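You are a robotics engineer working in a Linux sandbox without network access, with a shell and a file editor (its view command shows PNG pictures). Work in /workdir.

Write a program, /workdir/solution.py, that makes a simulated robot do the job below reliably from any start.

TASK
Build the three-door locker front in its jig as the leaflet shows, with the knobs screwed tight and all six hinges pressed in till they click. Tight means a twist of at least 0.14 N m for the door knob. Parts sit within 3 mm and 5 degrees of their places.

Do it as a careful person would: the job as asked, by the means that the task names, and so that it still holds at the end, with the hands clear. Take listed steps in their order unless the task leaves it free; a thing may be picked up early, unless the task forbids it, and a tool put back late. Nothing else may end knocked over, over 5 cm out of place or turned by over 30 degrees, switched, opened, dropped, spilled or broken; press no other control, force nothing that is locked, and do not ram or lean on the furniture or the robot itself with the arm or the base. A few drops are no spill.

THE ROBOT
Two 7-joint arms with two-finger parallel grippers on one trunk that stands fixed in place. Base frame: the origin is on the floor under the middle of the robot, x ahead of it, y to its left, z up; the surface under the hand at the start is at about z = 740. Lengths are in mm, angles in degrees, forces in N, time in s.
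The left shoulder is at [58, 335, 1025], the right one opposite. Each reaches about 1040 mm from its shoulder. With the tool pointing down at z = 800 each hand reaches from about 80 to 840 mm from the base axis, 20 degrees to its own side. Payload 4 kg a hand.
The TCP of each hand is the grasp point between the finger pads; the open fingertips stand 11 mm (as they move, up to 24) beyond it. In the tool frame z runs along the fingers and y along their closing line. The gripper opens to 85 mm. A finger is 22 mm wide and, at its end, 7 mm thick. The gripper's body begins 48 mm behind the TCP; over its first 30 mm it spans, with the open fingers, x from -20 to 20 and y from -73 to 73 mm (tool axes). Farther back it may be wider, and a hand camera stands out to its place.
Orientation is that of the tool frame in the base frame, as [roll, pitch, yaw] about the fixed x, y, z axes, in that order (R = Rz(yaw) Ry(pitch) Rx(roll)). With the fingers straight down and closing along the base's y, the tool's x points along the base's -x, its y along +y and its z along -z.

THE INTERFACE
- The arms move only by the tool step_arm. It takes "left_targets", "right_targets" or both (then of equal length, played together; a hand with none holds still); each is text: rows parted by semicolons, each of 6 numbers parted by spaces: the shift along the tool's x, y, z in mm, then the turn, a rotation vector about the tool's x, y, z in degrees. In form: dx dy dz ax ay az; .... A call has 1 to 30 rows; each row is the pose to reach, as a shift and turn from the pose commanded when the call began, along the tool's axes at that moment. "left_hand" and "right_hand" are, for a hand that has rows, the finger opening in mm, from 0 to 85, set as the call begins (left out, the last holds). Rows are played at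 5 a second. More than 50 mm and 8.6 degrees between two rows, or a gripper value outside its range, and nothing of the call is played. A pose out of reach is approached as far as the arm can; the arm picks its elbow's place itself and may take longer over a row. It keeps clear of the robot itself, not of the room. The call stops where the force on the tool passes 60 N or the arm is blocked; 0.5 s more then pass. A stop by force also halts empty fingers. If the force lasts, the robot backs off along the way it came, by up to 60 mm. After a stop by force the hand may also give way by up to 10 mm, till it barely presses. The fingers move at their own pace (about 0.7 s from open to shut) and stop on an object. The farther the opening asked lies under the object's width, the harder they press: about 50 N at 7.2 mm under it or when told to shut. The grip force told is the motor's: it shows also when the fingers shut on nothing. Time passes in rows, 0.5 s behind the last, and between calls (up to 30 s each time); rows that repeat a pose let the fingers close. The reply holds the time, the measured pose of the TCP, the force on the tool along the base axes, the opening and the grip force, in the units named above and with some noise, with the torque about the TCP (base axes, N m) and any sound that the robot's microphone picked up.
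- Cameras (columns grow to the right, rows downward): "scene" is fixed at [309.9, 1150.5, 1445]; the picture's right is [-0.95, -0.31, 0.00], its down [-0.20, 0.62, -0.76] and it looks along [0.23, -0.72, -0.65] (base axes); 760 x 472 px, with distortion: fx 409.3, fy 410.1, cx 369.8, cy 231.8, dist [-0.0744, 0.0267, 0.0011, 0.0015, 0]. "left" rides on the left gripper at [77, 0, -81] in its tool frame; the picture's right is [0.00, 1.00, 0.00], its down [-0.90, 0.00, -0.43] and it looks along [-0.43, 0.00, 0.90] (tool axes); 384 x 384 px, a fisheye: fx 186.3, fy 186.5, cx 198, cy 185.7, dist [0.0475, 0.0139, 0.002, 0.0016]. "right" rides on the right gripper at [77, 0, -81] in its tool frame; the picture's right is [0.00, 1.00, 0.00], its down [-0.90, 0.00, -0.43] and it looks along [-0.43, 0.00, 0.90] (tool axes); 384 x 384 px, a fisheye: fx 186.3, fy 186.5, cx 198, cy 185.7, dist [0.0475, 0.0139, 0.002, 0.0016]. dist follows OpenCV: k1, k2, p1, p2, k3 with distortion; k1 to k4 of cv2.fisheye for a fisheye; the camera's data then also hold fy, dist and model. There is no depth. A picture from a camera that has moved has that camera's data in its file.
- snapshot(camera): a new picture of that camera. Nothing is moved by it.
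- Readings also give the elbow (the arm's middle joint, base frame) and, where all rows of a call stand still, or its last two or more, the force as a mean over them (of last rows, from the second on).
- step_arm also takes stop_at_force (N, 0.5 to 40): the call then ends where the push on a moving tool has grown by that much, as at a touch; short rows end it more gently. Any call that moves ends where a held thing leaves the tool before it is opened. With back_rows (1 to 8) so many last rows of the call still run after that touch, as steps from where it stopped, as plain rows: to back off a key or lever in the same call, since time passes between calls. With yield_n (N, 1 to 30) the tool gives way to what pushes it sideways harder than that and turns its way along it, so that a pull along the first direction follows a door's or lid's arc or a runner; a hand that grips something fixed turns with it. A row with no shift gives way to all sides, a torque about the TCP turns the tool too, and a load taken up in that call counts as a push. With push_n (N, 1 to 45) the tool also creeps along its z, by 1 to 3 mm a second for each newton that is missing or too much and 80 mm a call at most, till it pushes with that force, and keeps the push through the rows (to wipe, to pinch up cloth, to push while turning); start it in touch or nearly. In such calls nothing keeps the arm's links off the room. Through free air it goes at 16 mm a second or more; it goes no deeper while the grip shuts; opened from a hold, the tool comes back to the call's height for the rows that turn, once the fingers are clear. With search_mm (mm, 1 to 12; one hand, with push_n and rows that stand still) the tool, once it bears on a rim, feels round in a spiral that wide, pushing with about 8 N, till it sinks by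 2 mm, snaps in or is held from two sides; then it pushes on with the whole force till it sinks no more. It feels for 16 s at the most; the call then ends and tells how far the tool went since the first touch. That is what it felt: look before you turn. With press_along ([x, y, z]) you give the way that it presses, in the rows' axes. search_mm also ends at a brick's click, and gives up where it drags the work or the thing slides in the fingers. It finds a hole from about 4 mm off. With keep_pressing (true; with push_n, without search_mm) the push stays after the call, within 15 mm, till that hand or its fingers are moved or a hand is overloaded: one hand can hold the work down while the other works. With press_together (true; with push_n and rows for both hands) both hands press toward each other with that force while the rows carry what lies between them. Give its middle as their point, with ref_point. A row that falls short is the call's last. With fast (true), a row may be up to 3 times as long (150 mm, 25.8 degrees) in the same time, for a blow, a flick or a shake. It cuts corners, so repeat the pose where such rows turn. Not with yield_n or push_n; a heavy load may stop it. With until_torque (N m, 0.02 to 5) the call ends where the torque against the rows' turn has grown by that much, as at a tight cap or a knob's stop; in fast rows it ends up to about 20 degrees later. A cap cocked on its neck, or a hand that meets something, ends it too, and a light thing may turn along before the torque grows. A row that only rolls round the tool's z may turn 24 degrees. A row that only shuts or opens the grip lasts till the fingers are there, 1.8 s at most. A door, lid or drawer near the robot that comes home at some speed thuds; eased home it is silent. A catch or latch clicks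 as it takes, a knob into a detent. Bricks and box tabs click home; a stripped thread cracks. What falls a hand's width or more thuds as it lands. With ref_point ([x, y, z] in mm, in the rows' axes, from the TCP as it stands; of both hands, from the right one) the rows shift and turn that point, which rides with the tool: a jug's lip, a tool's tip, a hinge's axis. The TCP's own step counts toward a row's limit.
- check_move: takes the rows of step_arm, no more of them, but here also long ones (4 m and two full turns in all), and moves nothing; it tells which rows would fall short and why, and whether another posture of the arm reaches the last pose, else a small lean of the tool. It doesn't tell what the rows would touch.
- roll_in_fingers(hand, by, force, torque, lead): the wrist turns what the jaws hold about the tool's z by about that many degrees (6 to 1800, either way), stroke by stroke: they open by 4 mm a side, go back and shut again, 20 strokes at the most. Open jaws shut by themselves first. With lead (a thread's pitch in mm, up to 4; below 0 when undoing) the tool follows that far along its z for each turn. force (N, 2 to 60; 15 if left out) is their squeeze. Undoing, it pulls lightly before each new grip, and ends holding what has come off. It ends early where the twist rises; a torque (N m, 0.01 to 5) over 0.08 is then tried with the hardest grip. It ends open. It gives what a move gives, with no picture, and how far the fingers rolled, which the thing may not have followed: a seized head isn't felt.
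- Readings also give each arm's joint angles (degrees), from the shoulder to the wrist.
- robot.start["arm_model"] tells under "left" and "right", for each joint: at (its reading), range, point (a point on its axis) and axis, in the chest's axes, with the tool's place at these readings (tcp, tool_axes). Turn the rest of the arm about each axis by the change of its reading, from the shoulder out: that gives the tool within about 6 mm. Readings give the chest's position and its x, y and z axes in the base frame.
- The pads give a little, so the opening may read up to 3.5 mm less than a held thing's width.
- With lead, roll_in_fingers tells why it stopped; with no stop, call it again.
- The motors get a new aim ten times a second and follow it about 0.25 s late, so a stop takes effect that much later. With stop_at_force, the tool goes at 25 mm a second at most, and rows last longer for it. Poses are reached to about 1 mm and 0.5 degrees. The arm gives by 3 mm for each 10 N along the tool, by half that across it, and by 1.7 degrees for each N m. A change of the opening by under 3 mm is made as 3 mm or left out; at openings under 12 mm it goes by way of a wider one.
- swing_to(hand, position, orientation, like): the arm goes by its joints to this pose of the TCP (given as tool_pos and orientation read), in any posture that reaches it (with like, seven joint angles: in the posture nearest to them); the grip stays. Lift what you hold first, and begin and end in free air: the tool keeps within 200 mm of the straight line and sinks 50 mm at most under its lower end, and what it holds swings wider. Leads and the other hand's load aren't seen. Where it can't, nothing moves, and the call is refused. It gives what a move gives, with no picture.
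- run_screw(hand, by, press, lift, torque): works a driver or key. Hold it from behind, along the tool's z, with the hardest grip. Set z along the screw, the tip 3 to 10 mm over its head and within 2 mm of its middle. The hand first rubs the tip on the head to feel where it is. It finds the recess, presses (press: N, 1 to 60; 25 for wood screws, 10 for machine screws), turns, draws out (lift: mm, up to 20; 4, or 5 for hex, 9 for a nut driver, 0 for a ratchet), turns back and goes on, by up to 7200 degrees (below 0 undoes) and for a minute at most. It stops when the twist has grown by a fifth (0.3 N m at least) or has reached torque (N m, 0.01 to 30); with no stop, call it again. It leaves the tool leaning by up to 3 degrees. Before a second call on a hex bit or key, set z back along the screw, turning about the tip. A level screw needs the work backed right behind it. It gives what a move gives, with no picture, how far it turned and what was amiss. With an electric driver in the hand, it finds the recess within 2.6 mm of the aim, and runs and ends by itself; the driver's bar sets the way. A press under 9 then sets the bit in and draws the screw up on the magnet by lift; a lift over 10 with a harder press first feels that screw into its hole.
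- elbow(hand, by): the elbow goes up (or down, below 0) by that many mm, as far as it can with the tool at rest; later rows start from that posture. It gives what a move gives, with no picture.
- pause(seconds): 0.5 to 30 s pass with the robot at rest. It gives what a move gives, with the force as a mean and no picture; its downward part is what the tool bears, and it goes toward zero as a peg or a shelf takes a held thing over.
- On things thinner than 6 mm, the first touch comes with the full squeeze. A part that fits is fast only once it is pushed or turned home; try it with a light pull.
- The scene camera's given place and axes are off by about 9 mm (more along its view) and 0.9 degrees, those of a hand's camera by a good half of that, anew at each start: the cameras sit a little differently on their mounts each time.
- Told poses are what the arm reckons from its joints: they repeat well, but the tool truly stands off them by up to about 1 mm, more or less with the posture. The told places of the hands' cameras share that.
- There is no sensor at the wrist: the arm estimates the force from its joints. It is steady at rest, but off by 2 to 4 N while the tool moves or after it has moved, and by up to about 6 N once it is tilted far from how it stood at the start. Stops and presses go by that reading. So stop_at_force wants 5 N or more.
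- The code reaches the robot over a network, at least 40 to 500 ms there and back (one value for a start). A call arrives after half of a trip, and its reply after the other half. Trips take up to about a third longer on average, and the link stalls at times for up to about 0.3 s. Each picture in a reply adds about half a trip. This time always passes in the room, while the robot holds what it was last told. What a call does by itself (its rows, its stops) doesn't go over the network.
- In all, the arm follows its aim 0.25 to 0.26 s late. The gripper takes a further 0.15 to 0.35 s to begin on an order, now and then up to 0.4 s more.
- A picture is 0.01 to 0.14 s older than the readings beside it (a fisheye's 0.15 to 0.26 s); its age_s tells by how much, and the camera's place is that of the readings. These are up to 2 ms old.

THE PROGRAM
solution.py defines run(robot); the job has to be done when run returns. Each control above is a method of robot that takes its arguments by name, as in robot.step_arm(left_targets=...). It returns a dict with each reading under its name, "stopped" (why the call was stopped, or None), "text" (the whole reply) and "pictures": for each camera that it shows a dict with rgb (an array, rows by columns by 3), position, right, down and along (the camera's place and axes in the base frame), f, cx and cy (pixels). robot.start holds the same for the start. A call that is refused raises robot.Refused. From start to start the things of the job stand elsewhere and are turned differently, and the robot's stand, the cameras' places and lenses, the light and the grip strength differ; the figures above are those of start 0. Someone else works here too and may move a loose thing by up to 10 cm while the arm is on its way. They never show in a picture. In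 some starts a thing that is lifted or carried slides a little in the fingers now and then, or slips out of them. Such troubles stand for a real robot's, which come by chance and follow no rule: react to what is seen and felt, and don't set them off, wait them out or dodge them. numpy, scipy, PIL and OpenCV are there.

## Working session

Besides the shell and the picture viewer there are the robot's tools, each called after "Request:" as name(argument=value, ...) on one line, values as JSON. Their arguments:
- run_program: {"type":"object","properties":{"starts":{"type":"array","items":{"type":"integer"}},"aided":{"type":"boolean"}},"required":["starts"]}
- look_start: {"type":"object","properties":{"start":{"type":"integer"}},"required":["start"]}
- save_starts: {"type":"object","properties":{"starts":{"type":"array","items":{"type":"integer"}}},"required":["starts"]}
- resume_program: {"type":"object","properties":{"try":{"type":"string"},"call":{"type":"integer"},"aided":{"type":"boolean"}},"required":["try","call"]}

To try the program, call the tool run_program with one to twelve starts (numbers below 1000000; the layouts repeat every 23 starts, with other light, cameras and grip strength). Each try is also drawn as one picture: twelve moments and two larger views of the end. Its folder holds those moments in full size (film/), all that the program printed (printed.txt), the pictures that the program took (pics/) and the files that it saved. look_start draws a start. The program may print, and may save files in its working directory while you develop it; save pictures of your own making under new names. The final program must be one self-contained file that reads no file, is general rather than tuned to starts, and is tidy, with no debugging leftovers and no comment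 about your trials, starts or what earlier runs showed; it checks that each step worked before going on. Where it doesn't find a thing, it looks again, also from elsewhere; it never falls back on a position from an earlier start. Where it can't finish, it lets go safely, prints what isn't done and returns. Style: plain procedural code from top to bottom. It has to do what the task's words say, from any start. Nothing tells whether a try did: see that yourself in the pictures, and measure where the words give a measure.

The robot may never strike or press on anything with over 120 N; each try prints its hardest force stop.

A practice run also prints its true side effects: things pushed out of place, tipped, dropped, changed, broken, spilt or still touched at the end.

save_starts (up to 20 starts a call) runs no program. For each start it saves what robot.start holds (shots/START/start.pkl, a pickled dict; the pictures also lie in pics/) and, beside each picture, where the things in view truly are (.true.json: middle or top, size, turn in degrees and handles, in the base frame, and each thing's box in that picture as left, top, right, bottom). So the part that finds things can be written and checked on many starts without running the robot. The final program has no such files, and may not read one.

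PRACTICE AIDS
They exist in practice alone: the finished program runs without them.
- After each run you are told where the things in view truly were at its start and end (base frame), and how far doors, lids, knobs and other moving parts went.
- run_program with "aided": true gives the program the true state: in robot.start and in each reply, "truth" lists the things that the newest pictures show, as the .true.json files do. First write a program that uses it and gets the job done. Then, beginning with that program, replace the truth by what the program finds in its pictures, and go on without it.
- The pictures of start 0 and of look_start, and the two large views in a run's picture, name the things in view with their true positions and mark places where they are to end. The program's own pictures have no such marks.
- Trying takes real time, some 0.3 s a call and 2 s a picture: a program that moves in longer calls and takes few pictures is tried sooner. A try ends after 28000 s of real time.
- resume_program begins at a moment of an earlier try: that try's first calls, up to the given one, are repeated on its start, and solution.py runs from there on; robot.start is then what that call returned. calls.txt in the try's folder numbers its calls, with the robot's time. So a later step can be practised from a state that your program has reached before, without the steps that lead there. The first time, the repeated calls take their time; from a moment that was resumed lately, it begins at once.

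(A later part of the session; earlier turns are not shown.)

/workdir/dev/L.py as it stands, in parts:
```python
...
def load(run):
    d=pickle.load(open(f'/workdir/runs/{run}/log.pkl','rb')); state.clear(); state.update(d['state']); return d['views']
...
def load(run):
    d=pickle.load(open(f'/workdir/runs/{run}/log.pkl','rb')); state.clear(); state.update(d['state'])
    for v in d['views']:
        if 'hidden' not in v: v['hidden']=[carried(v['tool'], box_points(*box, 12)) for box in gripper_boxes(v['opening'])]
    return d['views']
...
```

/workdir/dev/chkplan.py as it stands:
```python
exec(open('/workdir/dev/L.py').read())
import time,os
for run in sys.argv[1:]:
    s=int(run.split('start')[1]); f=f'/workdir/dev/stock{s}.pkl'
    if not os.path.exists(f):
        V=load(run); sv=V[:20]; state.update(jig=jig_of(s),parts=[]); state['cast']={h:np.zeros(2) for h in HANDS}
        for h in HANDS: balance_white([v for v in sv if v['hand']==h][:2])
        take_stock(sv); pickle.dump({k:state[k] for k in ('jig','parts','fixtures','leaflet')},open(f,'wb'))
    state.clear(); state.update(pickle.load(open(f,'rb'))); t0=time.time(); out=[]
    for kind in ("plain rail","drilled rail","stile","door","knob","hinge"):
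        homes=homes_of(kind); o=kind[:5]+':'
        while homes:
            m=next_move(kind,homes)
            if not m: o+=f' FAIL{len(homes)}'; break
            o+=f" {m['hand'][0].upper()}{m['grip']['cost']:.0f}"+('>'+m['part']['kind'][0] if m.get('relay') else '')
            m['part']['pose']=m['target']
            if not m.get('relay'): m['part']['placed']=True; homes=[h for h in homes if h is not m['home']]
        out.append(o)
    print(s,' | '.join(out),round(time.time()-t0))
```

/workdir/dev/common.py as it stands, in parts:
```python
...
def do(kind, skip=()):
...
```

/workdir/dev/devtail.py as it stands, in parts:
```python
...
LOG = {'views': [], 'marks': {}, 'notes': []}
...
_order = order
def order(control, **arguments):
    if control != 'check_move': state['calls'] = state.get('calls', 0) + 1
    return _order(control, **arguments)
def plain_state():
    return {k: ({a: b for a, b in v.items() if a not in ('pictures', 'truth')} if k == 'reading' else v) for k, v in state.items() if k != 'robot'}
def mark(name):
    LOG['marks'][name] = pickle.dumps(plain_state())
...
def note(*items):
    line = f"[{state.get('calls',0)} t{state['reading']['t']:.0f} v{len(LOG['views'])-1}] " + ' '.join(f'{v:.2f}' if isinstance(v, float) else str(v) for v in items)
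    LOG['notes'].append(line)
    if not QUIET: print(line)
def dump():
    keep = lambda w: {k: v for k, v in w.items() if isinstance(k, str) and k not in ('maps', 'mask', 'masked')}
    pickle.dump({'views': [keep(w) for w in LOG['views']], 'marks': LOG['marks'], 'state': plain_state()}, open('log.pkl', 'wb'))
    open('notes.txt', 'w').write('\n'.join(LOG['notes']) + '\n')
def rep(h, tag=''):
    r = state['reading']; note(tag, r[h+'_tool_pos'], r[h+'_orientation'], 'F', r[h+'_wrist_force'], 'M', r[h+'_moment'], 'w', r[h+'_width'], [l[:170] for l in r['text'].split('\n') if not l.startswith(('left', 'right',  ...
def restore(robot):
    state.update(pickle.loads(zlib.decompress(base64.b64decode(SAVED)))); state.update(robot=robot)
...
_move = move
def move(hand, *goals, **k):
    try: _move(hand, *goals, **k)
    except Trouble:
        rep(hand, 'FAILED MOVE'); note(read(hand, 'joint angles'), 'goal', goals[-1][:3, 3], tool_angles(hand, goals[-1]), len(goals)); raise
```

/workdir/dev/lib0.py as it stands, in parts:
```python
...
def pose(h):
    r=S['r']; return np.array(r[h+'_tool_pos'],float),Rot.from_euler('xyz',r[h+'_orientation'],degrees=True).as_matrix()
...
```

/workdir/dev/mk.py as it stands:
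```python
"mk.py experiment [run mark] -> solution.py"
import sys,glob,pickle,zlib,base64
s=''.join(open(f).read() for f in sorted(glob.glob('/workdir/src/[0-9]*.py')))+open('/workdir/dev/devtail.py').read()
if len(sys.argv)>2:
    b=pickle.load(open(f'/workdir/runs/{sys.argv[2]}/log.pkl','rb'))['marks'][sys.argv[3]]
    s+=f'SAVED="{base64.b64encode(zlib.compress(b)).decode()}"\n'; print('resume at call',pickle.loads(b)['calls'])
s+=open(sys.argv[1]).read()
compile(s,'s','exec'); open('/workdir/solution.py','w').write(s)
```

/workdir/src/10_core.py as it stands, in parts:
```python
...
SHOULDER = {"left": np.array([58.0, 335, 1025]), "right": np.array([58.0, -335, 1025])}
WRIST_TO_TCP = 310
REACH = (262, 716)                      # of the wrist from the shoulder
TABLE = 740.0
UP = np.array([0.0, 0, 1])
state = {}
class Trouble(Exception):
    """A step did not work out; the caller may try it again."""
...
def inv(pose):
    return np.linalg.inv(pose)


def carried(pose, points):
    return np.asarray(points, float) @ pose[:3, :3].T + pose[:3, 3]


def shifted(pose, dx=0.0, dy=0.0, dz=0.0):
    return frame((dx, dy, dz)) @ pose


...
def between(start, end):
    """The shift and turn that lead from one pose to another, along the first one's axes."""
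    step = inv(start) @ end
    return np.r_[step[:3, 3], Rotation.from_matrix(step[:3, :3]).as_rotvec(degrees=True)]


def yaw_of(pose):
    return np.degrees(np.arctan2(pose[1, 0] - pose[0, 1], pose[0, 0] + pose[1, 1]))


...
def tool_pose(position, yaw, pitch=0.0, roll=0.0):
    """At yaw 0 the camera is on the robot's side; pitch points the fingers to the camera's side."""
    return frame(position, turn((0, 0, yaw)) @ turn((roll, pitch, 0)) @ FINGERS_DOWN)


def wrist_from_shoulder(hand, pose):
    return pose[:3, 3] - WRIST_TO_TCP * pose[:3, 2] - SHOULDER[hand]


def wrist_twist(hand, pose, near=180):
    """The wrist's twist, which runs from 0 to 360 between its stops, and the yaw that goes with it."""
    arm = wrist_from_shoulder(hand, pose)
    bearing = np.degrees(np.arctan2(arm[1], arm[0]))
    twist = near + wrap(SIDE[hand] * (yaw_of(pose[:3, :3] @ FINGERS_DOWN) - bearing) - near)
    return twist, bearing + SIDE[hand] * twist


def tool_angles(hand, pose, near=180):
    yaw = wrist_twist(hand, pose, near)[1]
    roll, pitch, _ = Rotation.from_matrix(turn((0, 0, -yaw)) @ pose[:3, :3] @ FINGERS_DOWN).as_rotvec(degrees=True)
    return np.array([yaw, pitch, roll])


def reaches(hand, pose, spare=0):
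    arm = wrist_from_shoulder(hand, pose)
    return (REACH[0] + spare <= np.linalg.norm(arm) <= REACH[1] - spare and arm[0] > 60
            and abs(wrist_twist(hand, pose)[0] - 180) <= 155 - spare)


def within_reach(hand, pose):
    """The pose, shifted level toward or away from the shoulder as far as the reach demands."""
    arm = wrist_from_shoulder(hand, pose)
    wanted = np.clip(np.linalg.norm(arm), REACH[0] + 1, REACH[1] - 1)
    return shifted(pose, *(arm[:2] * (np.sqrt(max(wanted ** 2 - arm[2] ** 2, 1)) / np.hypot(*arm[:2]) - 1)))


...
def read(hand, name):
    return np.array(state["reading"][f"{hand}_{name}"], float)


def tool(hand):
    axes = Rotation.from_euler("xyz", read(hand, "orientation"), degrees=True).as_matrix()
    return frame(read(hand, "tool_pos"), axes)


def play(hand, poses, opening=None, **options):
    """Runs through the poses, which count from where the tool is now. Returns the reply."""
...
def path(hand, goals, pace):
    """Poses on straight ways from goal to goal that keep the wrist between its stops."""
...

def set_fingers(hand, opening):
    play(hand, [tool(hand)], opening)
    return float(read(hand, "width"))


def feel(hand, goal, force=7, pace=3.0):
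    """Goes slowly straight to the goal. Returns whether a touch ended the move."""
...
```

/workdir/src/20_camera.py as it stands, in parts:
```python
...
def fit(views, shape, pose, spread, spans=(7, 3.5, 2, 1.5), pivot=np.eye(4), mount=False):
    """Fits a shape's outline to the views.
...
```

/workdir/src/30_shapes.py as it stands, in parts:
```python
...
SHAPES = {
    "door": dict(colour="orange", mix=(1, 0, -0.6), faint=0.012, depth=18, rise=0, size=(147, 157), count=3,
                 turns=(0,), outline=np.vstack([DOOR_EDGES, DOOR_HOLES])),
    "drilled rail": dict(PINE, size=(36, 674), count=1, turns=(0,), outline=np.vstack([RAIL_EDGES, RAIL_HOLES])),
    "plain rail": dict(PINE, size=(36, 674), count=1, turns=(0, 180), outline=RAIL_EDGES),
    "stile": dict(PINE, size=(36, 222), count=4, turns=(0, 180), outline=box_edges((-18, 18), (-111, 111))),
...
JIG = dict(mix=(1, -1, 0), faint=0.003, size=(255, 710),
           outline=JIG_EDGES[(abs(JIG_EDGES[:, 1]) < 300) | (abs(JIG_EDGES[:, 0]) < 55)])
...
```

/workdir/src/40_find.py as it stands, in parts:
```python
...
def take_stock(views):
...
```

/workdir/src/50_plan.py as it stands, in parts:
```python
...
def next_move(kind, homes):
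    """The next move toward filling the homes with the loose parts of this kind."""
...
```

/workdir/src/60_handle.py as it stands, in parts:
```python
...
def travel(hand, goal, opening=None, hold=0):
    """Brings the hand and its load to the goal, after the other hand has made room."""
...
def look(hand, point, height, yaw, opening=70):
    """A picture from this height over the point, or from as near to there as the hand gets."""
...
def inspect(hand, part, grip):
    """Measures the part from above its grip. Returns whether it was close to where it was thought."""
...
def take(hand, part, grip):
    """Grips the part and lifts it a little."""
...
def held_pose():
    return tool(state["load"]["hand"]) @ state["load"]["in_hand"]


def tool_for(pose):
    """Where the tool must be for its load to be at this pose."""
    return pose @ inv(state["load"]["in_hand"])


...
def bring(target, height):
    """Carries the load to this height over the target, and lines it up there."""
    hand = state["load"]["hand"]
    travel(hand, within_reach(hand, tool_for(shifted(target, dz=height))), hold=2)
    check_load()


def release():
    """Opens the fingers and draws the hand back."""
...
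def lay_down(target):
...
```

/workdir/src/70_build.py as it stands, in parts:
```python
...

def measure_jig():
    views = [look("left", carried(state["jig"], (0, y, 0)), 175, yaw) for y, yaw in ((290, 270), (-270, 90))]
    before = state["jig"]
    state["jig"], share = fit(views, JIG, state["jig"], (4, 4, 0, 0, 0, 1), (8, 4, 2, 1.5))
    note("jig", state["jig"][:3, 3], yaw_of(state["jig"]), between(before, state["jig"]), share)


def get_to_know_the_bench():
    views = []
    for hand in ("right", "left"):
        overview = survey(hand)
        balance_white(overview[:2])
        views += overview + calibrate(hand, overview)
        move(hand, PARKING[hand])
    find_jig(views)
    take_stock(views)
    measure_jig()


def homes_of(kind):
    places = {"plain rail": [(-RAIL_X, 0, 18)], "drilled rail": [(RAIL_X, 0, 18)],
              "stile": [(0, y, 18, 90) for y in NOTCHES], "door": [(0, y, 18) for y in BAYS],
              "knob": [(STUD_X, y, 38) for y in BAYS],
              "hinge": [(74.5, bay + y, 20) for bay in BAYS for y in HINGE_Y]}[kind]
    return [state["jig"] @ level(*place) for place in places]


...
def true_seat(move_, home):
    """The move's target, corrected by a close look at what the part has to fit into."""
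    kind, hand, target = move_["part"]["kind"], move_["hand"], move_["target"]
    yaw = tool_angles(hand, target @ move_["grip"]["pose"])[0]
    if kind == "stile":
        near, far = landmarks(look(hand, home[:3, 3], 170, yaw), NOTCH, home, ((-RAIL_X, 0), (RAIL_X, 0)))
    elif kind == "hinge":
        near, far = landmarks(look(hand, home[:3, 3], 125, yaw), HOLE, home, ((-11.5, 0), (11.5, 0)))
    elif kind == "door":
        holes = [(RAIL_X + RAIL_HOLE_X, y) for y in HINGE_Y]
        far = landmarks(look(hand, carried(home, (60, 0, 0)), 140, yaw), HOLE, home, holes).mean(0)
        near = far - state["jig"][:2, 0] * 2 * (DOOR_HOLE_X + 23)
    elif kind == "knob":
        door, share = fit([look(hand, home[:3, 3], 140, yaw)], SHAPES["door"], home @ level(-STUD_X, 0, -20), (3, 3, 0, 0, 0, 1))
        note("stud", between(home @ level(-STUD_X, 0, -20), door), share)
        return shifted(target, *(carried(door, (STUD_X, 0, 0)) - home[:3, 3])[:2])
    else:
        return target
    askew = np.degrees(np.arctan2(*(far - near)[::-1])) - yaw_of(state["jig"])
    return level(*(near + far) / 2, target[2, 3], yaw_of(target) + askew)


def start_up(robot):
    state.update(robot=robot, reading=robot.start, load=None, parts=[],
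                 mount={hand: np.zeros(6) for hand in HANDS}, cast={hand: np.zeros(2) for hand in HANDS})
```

```bash
cd /workdir; python3 - <<'EOF'
p='/workdir/dev/devtail.py'; s=open(p).read()
s=s.replace("""    return _order(control, **arguments)
""","""    reply = _order(control, **arguments)
    if 'left_tool_pos' in reply:
        h = arguments.get('hand') or ('left' if 'left_targets' in arguments else 'right')
        extra = [l[:200] for l in reply['text'].split('\\n') if not l.startswith(('left_', 'right_', 'chest', 't:'))]
        LOG.setdefault('calls', []).append(f"{state['calls']} t{reply['t']:.0f} {traceback.extract_stack()[-5].name}/{traceback.extract_stack()[-4].name} {control[:4]} {h[0]} {read(h,'tool_pos')} {tool_angles(h,tool(h)).round()} r{np.linalg.norm(wrist_from_shoulder(h,tool(h))):.0f} J{read(h,'joint angles').round()} E{read(h,'elbow').round()} F{read(h,'wrist_force')} w{read(h,'width')} {extra or ''}")
    return reply
""")
s=s.replace("""    open('notes.txt'""","""    open('moves.txt', 'w').write('\\n'.join(LOG.get('calls', [])) + '\\n')
    open('notes.txt'""")
open(p,'w').write(s)
EOF
cat dev/common.py > dev/e6.py; cat >> dev/e6.py <<'EOF'
QUIET = True
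def run(robot):
    start_up(robot)
    try:
        get_to_know_the_bench(); mark('known')
        for kind in ("plain rail", "drilled rail", "stile", "door"): do(kind)
    except Trouble as e: print(e)
    finally: dump()
EOF
python3 dev/mk.py dev/e6.py; python3 - <<'EOF'
import pickle
d=pickle.load(open('/workdir/shots/0/start.pkl','rb'))
for k,v in d['arm_model']['left'].items(): print(k,v)
print(d['arm_model']['right'])
EOF
```

```text
at [-27.28, 26.07, -58.1, 83.18, 22.1, 83.07, 148.98]
range [[-175.0, 175.0], [-126.0, 126.0], [-175.0, 175.0], [2.0, 145.0], [-175.0, 175.0], [-117.0, 117.0], [-175.0, 175.0]]
point [[60.0, 330.0, -128.4], [57.5, 334.8, 0.0], [136.8, 382.8, 189.0], [216.2, 420.0, 380.3], [390.9, 308.6, 356.9], [481.0, 254.5, 343.8], [480.5, 254.7, 176.3]]
axis [[0.0, 0.0, -1.0], [-0.4583, 0.8888, 0.0], [0.3906, 0.2014, 0.8983], [0.4356, 0.8192, -0.3731], [0.8516, -0.5093, -0.1239], [0.5133, 0.8582, 0.0003], [-0.0026, 0.0019, -1.0]]
slides [False, False, False, False, False, False, False]
tcp [480.1, 254.9, 34.3]
tool_axes [[-1.0, -0.0024, 0.0026], [-0.0024, 1.0, 0.0019], [-0.0026, 0.0019, -1.0]]
{'at': [-19.52, 32.59, -58.25, 83.07, 27.78, 79.5, 140.34], 'range': [[-175.0, 175.0], [-126.0, 126.0], [-175.0, 175.0], [2.0, 145.0], [-175.0, 175.0], [-117.0, 117.0], [-175.0, 175.0]], 'point': [[60.0, -330.0, -128.4], [58.2, -335.1, 0.0], [162.9, -379.0, 177.2], [266.5, -412.1, 357.4], [421.4, -276.8, 322.9], [501.6, -210.3, 303.8], [501.8, -209.9, 136.4]], 'axis': [[0.0, 0.0, 1.0], [0.3342, 0.9425, 0.0], [-0.5077, 0.18, -0.8425], [-0.4994, 0.7354, 0.4581], [-0.7582, -0.6268, 0.1797], [-0.6372, 0.7707, -0.0004], [-0.0023, -0.0013, 1.0]], 'slides': [False, False, False, False, False, False, False], 'tcp': [502.2, -209.7, -5.7], 'tool_axes': [[-1.0, 0.0013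, -0.0023], [0.0013, 1.0, 0.0013], [0.0023, 0.0013, -1.0]]}
```

Request:
run_program(starts=[0,9])

```text
start 0: the program ran to its end; ended at 303 s after 164 calls; force stops 0; side effects: none; picture: runs/014_start0/film.png
truly, at the start (base frame, mm): plain rail middle [321.0, 298.0, 749.0], turned -90.0 degrees; drilled rail middle [397.0, 233.0, 749.0], turned -90.0 degrees; stile middle [732.0, 708.0, 749.0], turned -174.0 degrees; stile middle [711.0, 468.0, 749.0], turned 10.0 degrees; stile middle [720.0, 168.0, 749.0], turned -18.0 degrees; stile middle [886.0, -20.0, 749.0], turned 89.0 degrees; locker door middle [380.0, 738.0, 777.0], turned -88.0 degrees; locker door middle [570.0, 738.0, 777.0], turned -93.0 degrees; locker door middle [540.0, -218.0, 777.0], turned -88.0 degrees; door knob middle [766.0, -160.0, 753.0], turned -52.0 degrees; door knob middle [762.0, -97.0, 753.0], turned -121.0 degrees; door knob middle [662.0, -323.0, 753.0], turned -86.0 degrees; knock-in hinge middle [325.0, -156.0, 755.0], turned -90.0 degrees; knock-in hinge middle [325.0, -218.0, 755.0], turned -90.0 degrees; knock-in hinge middle [325.0, -280.0, 755.0], turned -90.0 degrees; knock-in hinge middle [399.0, -156.0, 755.0], turned -90.0 degrees
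truly, at the end (base frame, mm): plain rail middle [457.0, 260.0, 758.0], turned -90.0 degrees; drilled rail middle [643.0, 260.0, 758.0], turned -90.0 degrees; stile middle [549.0, 554.0, 758.0], turned 90.0 degrees; stile middle [549.0, 358.0, 758.0], turned 90.0 degrees; stile middle [550.0, 162.0, 758.0], turned -90.0 degrees; stile middle [550.0, -35.0, 758.0], turned 90.0 degrees; locker door middle [380.0, 738.0, 777.0], turned -88.0 degrees; locker door middle [570.0, 738.0, 777.0], turned -93.0 degrees; locker door middle [551.0, 63.0, 764.0], turned -90.0 degrees; door knob middle [662.0, -323.0, 753.0], turned -86.0 degrees; knock-in hinge middle [325.0, -156.0, 755.0], turned -90.0 degrees; knock-in hinge middle [325.0, -218.0, 755.0], turned -90.0 degrees; knock-in hinge middle [325.0, -280.0, 755.0], turned -90.0 degrees; knock-in hinge middle [399.0, -156.0, 755.0], turned -90.0 degrees; knock-in hinge middle [399.0, -218.0, 755.0], turned -90.0 degrees; knock-in hinge middle [399.0, -280.0, 755.0], turned -90.0 degrees
the left hand was stopped on its way (None)

start 9: the program ran to its end; ended at 164 s after 65 calls; force stops 0; side effects: none; picture: runs/014_start9/film.png
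truly, at the start (base frame, mm): plain rail middle [242.0, 257.0, 749.0], turned -89.0 degrees; drilled rail middle [332.0, 234.0, 749.0], turned -91.0 degrees; stile middle [756.0, 618.0, 749.0], turned -52.0 degrees; stile middle [668.0, 408.0, 749.0], turned -164.0 degrees; stile middle [665.0, 89.0, 749.0], turned 13.0 degrees; stile middle [791.0, -143.0, 749.0], turned 65.0 degrees; locker door middle [330.0, 738.0, 777.0], turned -88.0 degrees; locker door middle [520.0, 738.0, 777.0], turned -93.0 degrees; locker door middle [490.0, -218.0, 777.0], turned -88.0 degrees; door knob middle [628.0, -152.0, 753.0], turned -74.0 degrees; door knob middle [669.0, -246.0, 753.0], turned -115.0 degrees; door knob middle [601.0, -314.0, 753.0], turned -95.0 degrees; knock-in hinge middle [275.0, -156.0, 755.0], turned -90.0 degrees; knock-in hinge middle [275.0, -218.0, 755.0], turned -90.0 degrees; knock-in hinge middle [275.0, -280.0, 755.0], turned -90.0 degrees; knock-in hinge middle [349.0, -156.0, 755.0], turned -90.0 degrees
truly, at the end (base frame, mm): plain rail middle [407.0, 260.0, 758.0], turned -90.0 degrees; drilled rail middle [332.0, 234.0, 749.0], turned -91.0 degrees; stile middle [756.0, 618.0, 749.0], turned -52.0 degrees; stile middle [668.0, 408.0, 749.0], turned -164.0 degrees; stile middle [665.0, 89.0, 749.0], turned 13.0 degrees; stile middle [791.0, -143.0, 749.0], turned 65.0 degrees; locker door middle [330.0, 738.0, 777.0], turned -88.0 degrees; locker door middle [520.0, 738.0, 777.0], turned -93.0 degrees; locker door middle [490.0, -218.0, 777.0], turned -88.0 degrees; door knob middle [628.0, -152.0, 753.0], turned -74.0 degrees; door knob middle [669.0, -246.0, 753.0], turned -115.0 degrees; knock-in hinge middle [275.0, -156.0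, 755.0], turned -90.0 degrees; knock-in hinge middle [275.0, -218.0, 755.0], turned -90.0 degrees; knock-in hinge middle [275.0, -280.0, 755.0], turned -90.0 degrees; knock-in hinge middle [349.0, -156.0, 755.0], turned -90.0 degrees; knock-in hinge middle [349.0, -218.0, 755.0], turned -90.0 degrees
the right hand was stopped on its way (None)
```

```bash
cd /workdir; grep ' step l' runs/014_start0/moves.txt | awk 'NR>14' | grep -E 'travel|look|inspect|bring' | sed 's/ F\[.*\] w/ w/; s/step l//; s/  */ /g' | cut -c1-170; echo; tail -12 runs/014_start9/moves.txt | sed 's/  */ /g'| cut -c1-260
```

```text
47 t91 travel/move [550. 498.1 842. ] [270. 0. -0.] r534 J[-17. 40. 4. 88. -3. 52. -69.] E[ 318. 413. 1347.] w70.4 ["left joints allow a turn about the tool's z of: [290.
49 t96 travel/move [550.7 85.6 843.7] [106. 0. 0.] r567 J[ 6. 50. -38. 80. 32. 61. 25.] E[ 376. 302. 1301.] w70.4 ["left joints allow a turn about the tool's z of: [170.0
50 t97 travel/move [550.3 48.1 842.8] [90. 0. -0.] r583 J[ 10. 52. -41. 76. 35. 64. 36.] E[ 387. 282. 1286.] w70.4 ["left joints allow a turn about the tool's z of: [160.
52 t101 travel/move [318.9 298.4 837.7] [90. -0. 0.] r292 J[-31. 24. -48. 135. 34. 33. 45.] E[ 201. 424. 1410.] w60.5 ["left joints allow a turn about the tool's z of: [1
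58 t110 travel/move [456.3 261.9 806.2] [90. 0. -0.] r415 J[-18. 41. -41. 113. 40. 42. 43.] E[ 315. 422. 1347.] w35.8 ["left joints allow a turn about the tool's z of: [1
64 t118 travel/move [456.1 316.9 855.4] [91. 1. -0.] r422 J[-30. 35. -46. 111. 34. 48. 56.] E[ 263. 458. 1371.] w70.4 ["left joints allow a turn about the tool's z of: [1
66 t120 travel/move [395.7 234.6 845.4] [90. -0. 0.] r376 J[-17. 31. -45. 120. 34. 42. 40.] E[ 263. 399. 1387.] w60.5 ["left joints allow a turn about the tool's z of: [1
72 t130 travel/move [642.6 261.5 815.5] [90. 0. 0.] r598 J[-12. 57. -40. 72. 37. 64. 60.] E[ 401. 412. 1258.] w35.8 ["left joints allow a turn about the tool's z of: [130
78 t139 travel/move [641.6 317.7 856. ] [91. 0. 0.] r601 J[-18. 53. -41. 71. 34. 68. 66.] E[ 376. 441. 1280.] w70.4 ["left joints allow a turn about the tool's z of: [120
80 t143 travel/move [494.3 162.9 855.7] [180. 0. -0.] r490 J[ 8. 35. -19. 98. 15. 49. -34.] E[ 299. 300. 1370.] w70.4 ["left joints allow a turn about the tool's z of: [2
82 t146 travel/move [718.9 170.2 836. ] [252. -0. 0.] r692 J[ 13. 62. 0. 41. -0. 76. -86.] E[ 424. 249. 1220.] w60.5 ["left joints allow a turn about the tool's z of: [28
88 t157 travel/move [548.5 163.5 812.5] [180. 0. -0.] r527 J[ 8. 44. -17. 90. 16. 48. -32.] E[ 348. 293. 1329.] w35.8 ["left joints allow a turn about the tool's z of: [2
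94 t166 travel/move [493.7 162.2 855.4] [180. 0. -0.] r489 J[ 8. 35. -19. 98. 15. 49. -35.] E[ 299. 300. 1370.] w70.1 ["left joints allow a turn about the tool's z of: [2
96 t169 travel/move [493.1 359.7 856.5] [180. -0. -0.] r460 J[-18. 32. -20. 104. 15. 47. -10.] E[ 270. 404. 1382.] w70.1 ["left joints allow a turn about the tool's z of:
98 t173 travel/move [714.8 439.5 837. ] [100. -0. 0.] r678 J[-21. 64. -36. 46. 33. 78. 75.] E[ 410. 470. 1211.] w60.2 ["left joints allow a turn about the tool's z of: [1
104 t184 travel/move [579. 359.9 813.8] [180. 0. 0.] r530 J[-15. 45. -19. 89. 17. 49. -11.] E[ 343. 410. 1326.] w35.8 ["left joints allow a turn about the tool's z of: [2
110 t193 travel/move [492.5 357.5 855.8] [181. 0. -0.] r455 J[-17. 32. -20. 105. 15. 45. -10.] E[ 268. 401. 1383.] w70.1 ["left joints allow a turn about the tool's z of:
112 t197 travel/move [ 380.8 730.3 1022.2] [180. -0. -0.] r597 J[-59. 30. -14. 71. 7. 80. 46.] E[ 162. 514. 1389.] w70.1 ["left joints allow a turn about the tool's z of:
130 t236 travel/move [492. 555. 855.7] [180. 0. -0.] r506 J[-37. 37. -15. 94. 12. 51. 18.] E[ 256. 486. 1363.] w70.1 ["left joints allow a turn about the tool's z of: [20
132 t240 travel/move [737. 650.1 821.6] [276. 40. -0.] r712 J[ -2. 76. 38. 31. 3. 73. -86.] E[ 469. 351. 1122.] w60.2 ["left joints allow a turn about the tool's z of: [2
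138 t252 travel/move [532. 555.4 816.1] [180. 40. -0.] r352 J[-25. 40. 20. 125. 64. -40. -33.] E[ 302. 450. 1348.] w35.8 ["left joints allow a turn about the tool's z of:
144 t263 travel/move [491.9 555. 855.7] [180. -0. 0.] r506 J[ 1. 42. 47. 95. 144. -58. -122.] E[ 347. 332. 1333.] w70.1 ["left joints allow a turn about the tool's z of: 
146 t266 travel/move [ 378.9 730.1 1019. ] [180. 0. 0.] r593 J[ -23. 35. 53. 74. 152. -84. -107.] E[ 284. 433. 1366.] w70.1 ["left joints allow a turn about the tool's z 
164 t303 travel/move [ 540.9 495.3 1020. ] [244. 0. 0.] r591 J[ 16. 66. 114. 76. 109. -117. -175.] E[ 435. 234. 1189.] w70.1 ['left hand out of reach, approached as far a

52 t120 travel/move step l [ 378.9 728.6 1021.9] [180. -0. -0.] r594 J[-59. 30. -14. 72. 7. 79. 46.] E[ 161. 511. 1391.] F[-0.9 -0.8 0.5] w70.5 ["left joints allow a turn about the tool's z of: [160.0, -270.0]"]
53 t126 travel/move step r [242.1 257.2 837.9] [-89. 0. 0.] r632 J[ 52. 62. -51. 63. 45. 74. -8.] E[ 290. -43. 1230.] F[-1.5 -0.8 0.1] w60.3 ["right joints allow a turn about the tool's z of: [220.0, -190.0]"]
55 t129 take/move step r [241.1 256.6 790. ] [-89. -0. -0.] r624 J[ 53. 65. -48. 65. 47. 69. -9.] E[ 295. -33. 1209.] F[ 0.1 -0.8 -0.1] w47.3 ["right joints allow a turn about the tool's z of: [220.0, -190.0]"]
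56 t131 do/take step r [242.3 256. 766.4] [-90. 0. -0.] r621 J[ 53. 66. -47. 66. 47. 66. -10.] E[ 297. -29. 1198.] F[ 0.7 -0.6 -0.7] w47.3 ["right joints allow a turn about the tool's z of: [220.0, -190.0]"]
57 t133 do/take step r [242.1 256.9 767.5] [-90. -0. -0.] r622 J[ 53. 66. -47. 66. 47. 66. -10.] E[ 297. -28. 1198.] F[-0.2 -1.8 0.1] w36.0 ["right joints allow a turn about the tool's z of: [220.0, -190.0]"]
58 t135 take/move step r [242.1 256.3 802.8] [-90. 0. 0.] r625 J[ 52. 64. -50. 65. 47. 70. -9.] E[ 295. -37. 1214.] F[ 0.5 -0.8 -3. ] w36.0 ["right joints allow a turn about the tool's z of: [220.0, -190.0]"]
59 t138 travel/move step r [407.5 261.3 807.9] [-90. -0. 0.] r697 J[ 47. 72. -49. 39. 47. 81. 14.] E[ 336. -42. 1160.] F[ 0. -1.1 -2.2] w36.0 ["right joints allow a turn about the tool's z of: [200.0, -160.0]"]
61 t140 simple_fit/move step r [406.9 261.7 791.7] [-90. 0. 0.] r695 J[ 47. 73. -49. 40. 47. 80. 14.] E[ 338. -41. 1153.] F[ 0.3 -1.2 -2.1] w36.0 ["right joints allow a turn about the tool's z of: [200.0, -160.0]"]
62 t142 do/simple_fit step r [407. 260.7 780.5] [-90. 0. -0.] r692 J[ 47. 73. -48. 41. 47. 78. 13.] E[ 341. -43. 1149.] F[-1.4 -1.9 0.1] w36.0 ["right joints allow a turn about the tool's z of: [200.0, -160.0]", "stopped in row 9 (right hand): the force on the
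63 t160 run/do step r [406.6 260.5 775.7] [-91. 3. -0.] r681 J[ 45. 72. -45. 46. 44. 72. 12.] E[ 345. -52. 1163.] F[ 6.5 -0.1 4.6] w36.0 ["right joints allow a turn about the tool's z of: [220.0, -170.0]", 'the right tool went since the first touch: [-0.2, -0.
64 t162 simple_fit/release step r [406.7 260.5 775.9] [-91. 3. 0.] r680 J[ 45. 72. -45. 46. 44. 72. 12.] E[ 344. -52. 1163.] F[ 0.2 -0.4 -0.5] w47.6 ["right joints allow a turn about the tool's z of: [210.0, -170.0]"]
65 t164 release/move step r [400.5 260.6 805.2] [-91. 3. -0.] r682 J[ 46. 69. -46. 45. 42. 75. 12.] E[ 339. -54. 1178.] F[ 0.3 -0.9 -1.3] w47.6 ["right joints allow a turn about the tool's z of: [210.0, -170.0]"]
```

```bash
cd /workdir; tail -4 runs/014_start9/moves.txt | sed 's/  */ /g'| cut -c1-700; tail -12 runs/014_start9/notes.txt; grep -h -o "'[a-z][^']*'" runs/014_start*/moves.txt | sed 's/[-0-9.]\+/N/g' | sort | uniq -c | sort -rn | head
```

```text
62 t142 do/simple_fit step r [407. 260.7 780.5] [-90. 0. -0.] r692 J[ 47. 73. -48. 41. 47. 78. 13.] E[ 341. -43. 1149.] F[-1.4 -1.9 0.1] w36.0 ["right joints allow a turn about the tool's z of: [200.0, -160.0]", "stopped in row 9 (right hand): the force on the tool changed by as much as was asked; the commanded pose now lies on the row's line, as far along as the tool got"]
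63 t160 run/do step r [406.6 260.5 775.7] [-91. 3. -0.] r681 J[ 45. 72. -45. 46. 44. 72. 12.] E[ 345. -52. 1163.] F[ 6.5 -0.1 4.6] w36.0 ["right joints allow a turn about the tool's z of: [220.0, -170.0]", 'the right tool went since the first touch: [-0.2, -0.6, -0.7]']
64 t162 simple_fit/release step r [406.7 260.5 775.9] [-91. 3. 0.] r680 J[ 45. 72. -45. 46. 44. 72. 12.] E[ 344. -52. 1163.] F[ 0.2 -0.4 -0.5] w47.6 ["right joints allow a turn about the tool's z of: [210.0, -170.0]"]
65 t164 release/move step r [400.5 260.6 805.2] [-91. 3. -0.] r682 J[ 46. 69. -46. 45. 42. 75. 12.] E[ 339. -54. 1178.] F[ 0.3 -0.9 -1.3] w47.6 ["right joints allow a turn about the tool's z of: [210.0, -170.0]"]
[45 t83 v19] calibrate left 0.98 [ 0.67  6.65  6.95  0.25 -0.4  -0.17]
[51 t113 v21] jig [499.91 260.61 749.  ] 0.06 [0.91 1.61 0.   0.   0.   0.06] 0.64
[51 t113 v21] plain rail right 9.11 0.00 None
[54 t126 v22] inspect plain rail [ 0.01 -0.44  0.    0.    0.   -0.22] 0.98
[57 t133 v22] take plain rail [ 0.43  0.28 -0.64  0.    0.    0.27] 36.00
[60 t138 v23] load plain rail [-0.01 -0.14  0.4  -0.15 -0.08  0.29] 0.97
[61 t140 v23] over [-0.02  0.62 15.6  -0.15 -0.08  0.33]
[62 t142 v23] down [ 0.06 -0.34  4.4   0.15  0.02 -0.07] [-1.4 -1.9  0.1] [ 0.51 -0.34  0.01]
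[63 t160 v23]  [406.6, 260.5, 775.7] [-180.0, -2.6, 89.3] F [6.5, -0.1, 4.6] M [-0.06, -0.02, 0.24] w 36.00 ['the right tool went since the first touch: [-0.2, -0.6, -0.7]']
[63 t160 v23] search [-0.32 -0.17 -0.41  2.45 -0.1  -0.47]
[65 t164 v23] FAILED MOVE [400.5, 260.6, 805.2] [-179.6, -2.6, 89.3] F [0.3, -0.9, -1.3] M [0.09, -0.02, -0.12] w 47.60 []
[65 t164 v23] [ 45.8  69.3 -45.6  45.3  42.2  75.1  12.4] goal [406.7 260.5 810.9] [-90.7   2.7   0.1] 1
      1 's z of: [N, N]", '
      1 's z of: [N, N]", "stopped in row N (right hand): the force on the tool changed by as much as was asked; the commanded pose now lies on the row'
      1 'left hand out of reach, approached as far as the arm can: row N (row N: joint N, N at its end (N is at the shoulder); short by N mm and N degrees)'
```

```bash
cd /workdir; python3 - <<'EOF'
p='/workdir/src/10_core.py'; s=open(p).read()
s=s.replace('''WRIST_TO_TCP = 310
''','''UPPER_ARM, FOREARM, WRIST_TO_TCP = 421, 314, 310
''')
s=s.replace('''def reaches(hand, pose, spare=0):
    arm = wrist_from_shoulder(hand, pose)
    return (REACH[0] + spare <= np.linalg.norm(arm) <= REACH[1] - spare and arm[0] > 60
            and abs(wrist_twist(hand, pose)[0] - 180) <= 155 - spare)
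''','''def wrist_bend(hand, pose):
    """How far the tool is bent down from the forearm's line, with the elbow up."""
    arm = wrist_from_shoulder(hand, pose)
    span, outward = np.linalg.norm(arm), arm[:2] / np.hypot(*arm[:2])
    at_wrist = np.arccos(np.clip((span ** 2 + FOREARM ** 2 - UPPER_ARM ** 2) / (2 * span * FOREARM), -1, 1))
    return np.degrees(np.arcsin(arm[2] / span) - at_wrist - np.arctan2(pose[2, 2], pose[:2, 2] @ outward))


def reaches(hand, pose, spare=0):
    arm = wrist_from_shoulder(hand, pose)
    return (REACH[0] + spare <= np.linalg.norm(arm) <= REACH[1] - spare and arm[0] > 60
            and 4 < wrist_bend(hand, pose) < 112 and abs(wrist_twist(hand, pose)[0] - 180) <= 155 - spare)
''')
old=s[s.index('def move(hand'):s.index('def set_fingers')]
s=s.replace(old,'''def move(hand, *goals, opening=None, pace=40, hold=0, within=4.0):
    """Goes through free air by way of the goals; raises Trouble if the tool does not get there."""
    poses, corrections = path(hand, goals, pace) + [goals[-1]] * hold, 2
    while poses:
        count = len(poses) if len(poses) <= 30 else 24
        turned = [np.linalg.norm(between(tool(hand), p)[3:]) > 165 for p in poses[:count]]
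        count = turned.index(True) if any(turned) else count
        stopped = play(hand, poses[:count], opening)["stopped"]
        miss = between(tool(hand), poses[count - 1])
        shift, swing = np.linalg.norm(miss[:3]), np.linalg.norm(miss[3:])
        if stopped or shift > (20 if corrections else 5) or swing > (7 if corrections else 3):
            raise Trouble(f"the {hand} hand did not get where it was sent ({stopped or 'out of reach'})")
        poses, opening = poses[count:], None
        if not poses and corrections and max(shift, 2.5 * swing) > within:
            poses, corrections = [goals[-1]] * 2, corrections - 1


''')
open(p,'w').write(s)
p='/workdir/src/70_build.py'; s=open(p).read()
old=s[s.index('def measure_jig'):s.index('def get_to_know')]
s=s.replace(old,'''def measure_jig(hand, yaw):
    views = [look(hand, carried(state["jig"], (0, y, 0)), 175, yaw) for y in (290, -290)]
    jig, share = fit(views, JIG, state["jig"], (4, 4, 0, 0, 0, 0.5), (8, 4, 2, 1.5))
    note("jig", jig[:3, 3], yaw_of(jig), between(state["jig"], jig), share)
    if share < 0.35:
        raise Trouble("the jig's edges are not to be seen")
    state["jig"] = jig


''')
s=s.replace("    take_stock(views)\n    measure_jig()\n","    take_stock(views)\n")
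s=s.replace('''    else:
        return target
''','''    else:
        before = state["jig"]
        measure_jig(hand, yaw)
        return state["jig"] @ inv(before) @ target
''')
open(p,'w').write(s)
p='/workdir/dev/devtail.py'; s=open(p).read()
s=s.replace("('left_', 'right_', 'chest', 't:')","('left_', 'right_', 'chest', 't:', 'left joints', 'right joints')")
s=s.replace("l[:170] for l in r['text'].split('\\n') if not l.startswith(('left', 'right', 'chest', 't:'))","l[:400] for l in r['text'].split('\\n') if not l.startswith(('left_', 'right_', 'chest', 't:', 'left joints', 'right joints'))")
open(p,'w').write(s)
EOF
cat > dev/common.py <<'EOF'
def height(target): return held_pose()[2,3] - target[2,3]
def search(hand, mm=3, n=12):
    play(hand, [tool(hand)] * 3, push_n=n, search_mm=mm, press_along=list(-tool(hand)[2, :3])); rep(hand)
def simple_fit(target, rim):
    hand, part = state["load"]["hand"], state["load"]["part"]; kind = part['kind']
    bring(target, rim + 20)
    move(hand, tool_for(shifted(target, dz=rim + 4)), pace=15, hold=1, within=1)
    note('over', between(target, held_pose()))
    feel(hand, tool_for(shifted(target, dz=-2)), 6, 2)
    note('down', between(target, held_pose()), read(hand,'wrist_force'), read(hand,'moment'))
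    if height(target) > {'knob': 7, 'hinge': 7}.get(kind, 2.5):
        search(hand); note('search', between(target, held_pose()))
    if kind == 'knob':
        for k in range(4):
            r = order('roll_in_fingers', hand=hand, by=1800, torque=0.2, lead=1); rep(hand); note('rolled', between(target, held_pose()))
            if r['stopped'] or height(target) < 0: break
    release(); part["placed"] = True; part["pose"] = target
    yaw = tool_angles(hand, tool(hand))[0]
    if kind == 'hinge':
        look(hand, target[:3,3], 125, yaw)
        travel(hand, within_reach(hand, tool_pose(target[:3,3] + 50 * UP, yaw)), opening=0, hold=2)
        feel(hand, tool_pose(target[:3,3] + 30 * UP, yaw), 6, 2); note('touch', tool(hand)[2,3] - target[2,3] - 32.3)
        play(hand, [tool(hand)] * 10, push_n=45); rep(hand); note('pressed', tool(hand)[2,3] - target[2,3] - 32.3)
        move(hand, shifted(tool(hand), dz=40))
    v = look(hand, target[:3,3], 170 if kind != 'hinge' else 125, yaw)
    p, sh = fit([v], SHAPES[kind], target, (3, 3, 5, 3, 3, 1) if kind != 'knob' else (3, 3, 5, 0, 0, 0)); note('verify', between(target, p), sh); v['dbg'] = (kind, p)
def do(kind, skip=()):
    homes = [h for i, h in enumerate(homes_of(kind)) if i not in skip]
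    while homes:
        m = next_move(kind, homes); note(kind, m['hand'], m['cost'], m['grip']['cost'], m.get('relay'))
        target = m['target'] if m.get('relay') else true_seat(m, m['home'])
        inspect(m['hand'], m['part'], m['grip'])
        take(m['hand'], m['part'], m['grip']); mark(f'{kind} held{len(homes)}')
        if m.get('relay'): lay_down(target); continue
        simple_fit(target, {'stile': 18, 'door': 18}.get(kind, 11)); homes = [h for h in homes if h is not m['home']]; mark(f'{kind}{len(homes)}')
EOF
cat dev/common.py > dev/e6.py; cat >> dev/e6.py <<'EOF'
QUIET = True
def run(robot):
    start_up(robot)
    try:
        get_to_know_the_bench(); mark('known')
        for kind in ("plain rail", "drilled rail", "stile", "door", "knob", "hinge"): do(kind)
    except Trouble as e: print(e)
    finally: dump()
EOF
python3 dev/mk.py dev/e6.py; python3 dev/chkplan.py 010_start{0,4,9}
```

```text
0 plain: L0 | drill: L30 | stile: L0 L8 R20 L20>s L4 | door: R0 L0 L0 | knob: R0 R15>k L0 R15>k L0 | hinge: R0 L0 L0 L0 L0 L0 3
4 plain: L0 | drill: L0 | stile: L0 L16 R20 R24 | door: L0 R0 L0 | knob: R0 R15>k R0 R15>k L0 | hinge: R0 L0 L0 R6 R12 L12 2
9 plain: R0 | drill: L0 | stile: L0 L0 L4 R8 | door: R0 L0 L0 | knob: R0 R0>k L0 R0>k L0 | hinge: R0 L0 L0 L0 L0 L0 4
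```

Request:
run_program(starts=[0,9])

```text
start 0: the program ran to its end; ended at 1173 s after 327 calls; force stops 0; side effects: none; picture: runs/015_start0/film.png
truly, at the start (base frame, mm): plain rail middle [321.0, 298.0, 749.0], turned -90.0 degrees; drilled rail middle [397.0, 233.0, 749.0], turned -90.0 degrees; stile middle [732.0, 708.0, 749.0], turned -174.0 degrees; stile middle [711.0, 468.0, 749.0], turned 10.0 degrees; stile middle [720.0, 168.0, 749.0], turned -18.0 degrees; stile middle [886.0, -20.0, 749.0], turned 89.0 degrees; locker door middle [380.0, 738.0, 777.0], turned -88.0 degrees; locker door middle [570.0, 738.0, 777.0], turned -93.0 degrees; locker door middle [540.0, -218.0, 777.0], turned -88.0 degrees; door knob middle [766.0, -160.0, 753.0], turned -52.0 degrees; door knob middle [762.0, -97.0, 753.0], turned -121.0 degrees; door knob middle [662.0, -323.0, 753.0], turned -86.0 degrees; knock-in hinge middle [325.0, -156.0, 755.0], turned -90.0 degrees; knock-in hinge middle [325.0, -218.0, 755.0], turned -90.0 degrees; knock-in hinge middle [325.0, -280.0, 755.0], turned -90.0 degrees; knock-in hinge middle [399.0, -156.0, 755.0], turned -90.0 degrees
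truly, at the end (base frame, mm): plain rail middle [456.0, 261.0, 758.0], turned -90.0 degrees; drilled rail middle [643.0, 261.0, 758.0], turned -90.0 degrees; stile middle [549.0, 555.0, 758.0], turned 90.0 degrees; stile middle [550.0, 359.0, 758.0], turned 90.0 degrees; stile middle [549.0, -34.0, 758.0], turned -90.0 degrees; stile middle [550.0, 162.0, 758.0], turned 90.0 degrees; locker door middle [549.0, 261.0, 763.0], turned -89.0 degrees; locker door middle [550.0, 458.0, 763.0], turned -90.0 degrees; locker door middle [550.0, 64.0, 763.0], turned -89.0 degrees; door knob middle [504.0, 457.0, 780.0], turned -50.0 degrees; door knob middle [503.0, 260.0, 780.0], turned -118.0 degrees; door knob middle [504.0, 63.0, 780.0], turned -83.0 degrees; knock-in hinge middle [325.0, -156.0, 755.0], turned -90.0 degrees; knock-in hinge middle [325.0, -218.0, 755.0], turned -90.0 degrees; knock-in hinge middle [325.0, -280.0, 755.0], turned -90.0 degrees; knock-in hinge middle [399.0, -156.0, 755.0], turned -90.0 degrees
the right hand did not get where it was sent (out of reach)

start 9: the program ran to its end; ended at 203 s after 92 calls; force stops 0; side effects: none; picture: runs/015_start9/film.png
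truly, at the start (base frame, mm): plain rail middle [242.0, 257.0, 749.0], turned -89.0 degrees; drilled rail middle [332.0, 234.0, 749.0], turned -91.0 degrees; stile middle [756.0, 618.0, 749.0], turned -52.0 degrees; stile middle [668.0, 408.0, 749.0], turned -164.0 degrees; stile middle [665.0, 89.0, 749.0], turned 13.0 degrees; stile middle [791.0, -143.0, 749.0], turned 65.0 degrees; locker door middle [330.0, 738.0, 777.0], turned -88.0 degrees; locker door middle [520.0, 738.0, 777.0], turned -93.0 degrees; locker door middle [490.0, -218.0, 777.0], turned -88.0 degrees; door knob middle [628.0, -152.0, 753.0], turned -74.0 degrees; door knob middle [669.0, -246.0, 753.0], turned -115.0 degrees; door knob middle [601.0, -314.0, 753.0], turned -95.0 degrees; knock-in hinge middle [275.0, -156.0, 755.0], turned -90.0 degrees; knock-in hinge middle [275.0, -218.0, 755.0], turned -90.0 degrees; knock-in hinge middle [275.0, -280.0, 755.0], turned -90.0 degrees; knock-in hinge middle [349.0, -156.0, 755.0], turned -90.0 degrees
truly, at the end (base frame, mm): plain rail middle [407.0, 260.0, 758.0], turned -90.0 degrees; drilled rail middle [593.0, 261.0, 758.0], turned -90.0 degrees; stile middle [756.0, 618.0, 749.0], turned -52.0 degrees; stile middle [669.0, 408.0, 749.0], turned -163.0 degrees; stile middle [665.0, 89.0, 749.0], turned 13.0 degrees; stile middle [791.0, -143.0, 749.0], turned 65.0 degrees; locker door middle [330.0, 738.0, 777.0], turned -88.0 degrees; locker door middle [520.0, 738.0, 777.0], turned -93.0 degrees; locker door middle [490.0, -218.0, 777.0], turned -88.0 degrees; door knob middle [628.0, -152.0, 753.0], turned -74.0 degrees; door knob middle [669.0, -246.0, 753.0], turned -115.0 degrees; door knob middle [601.0, -314.0, 753.0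], turned -95.0 degrees; knock-in hinge middle [275.0, -156.0, 755.0], turned -90.0 degrees; knock-in hinge middle [275.0, -218.0, 755.0], turned -90.0 degrees; knock-in hinge middle [275.0, -280.0, 755.0], turned -90.0 degrees; knock-in hinge middle [349.0, -156.0, 755.0], turned -90.0 degrees
the left hand did not get where it was sent (stopped in row 4 (left hand): the held thing left the tool; the commanded pose is now the measured one)
```

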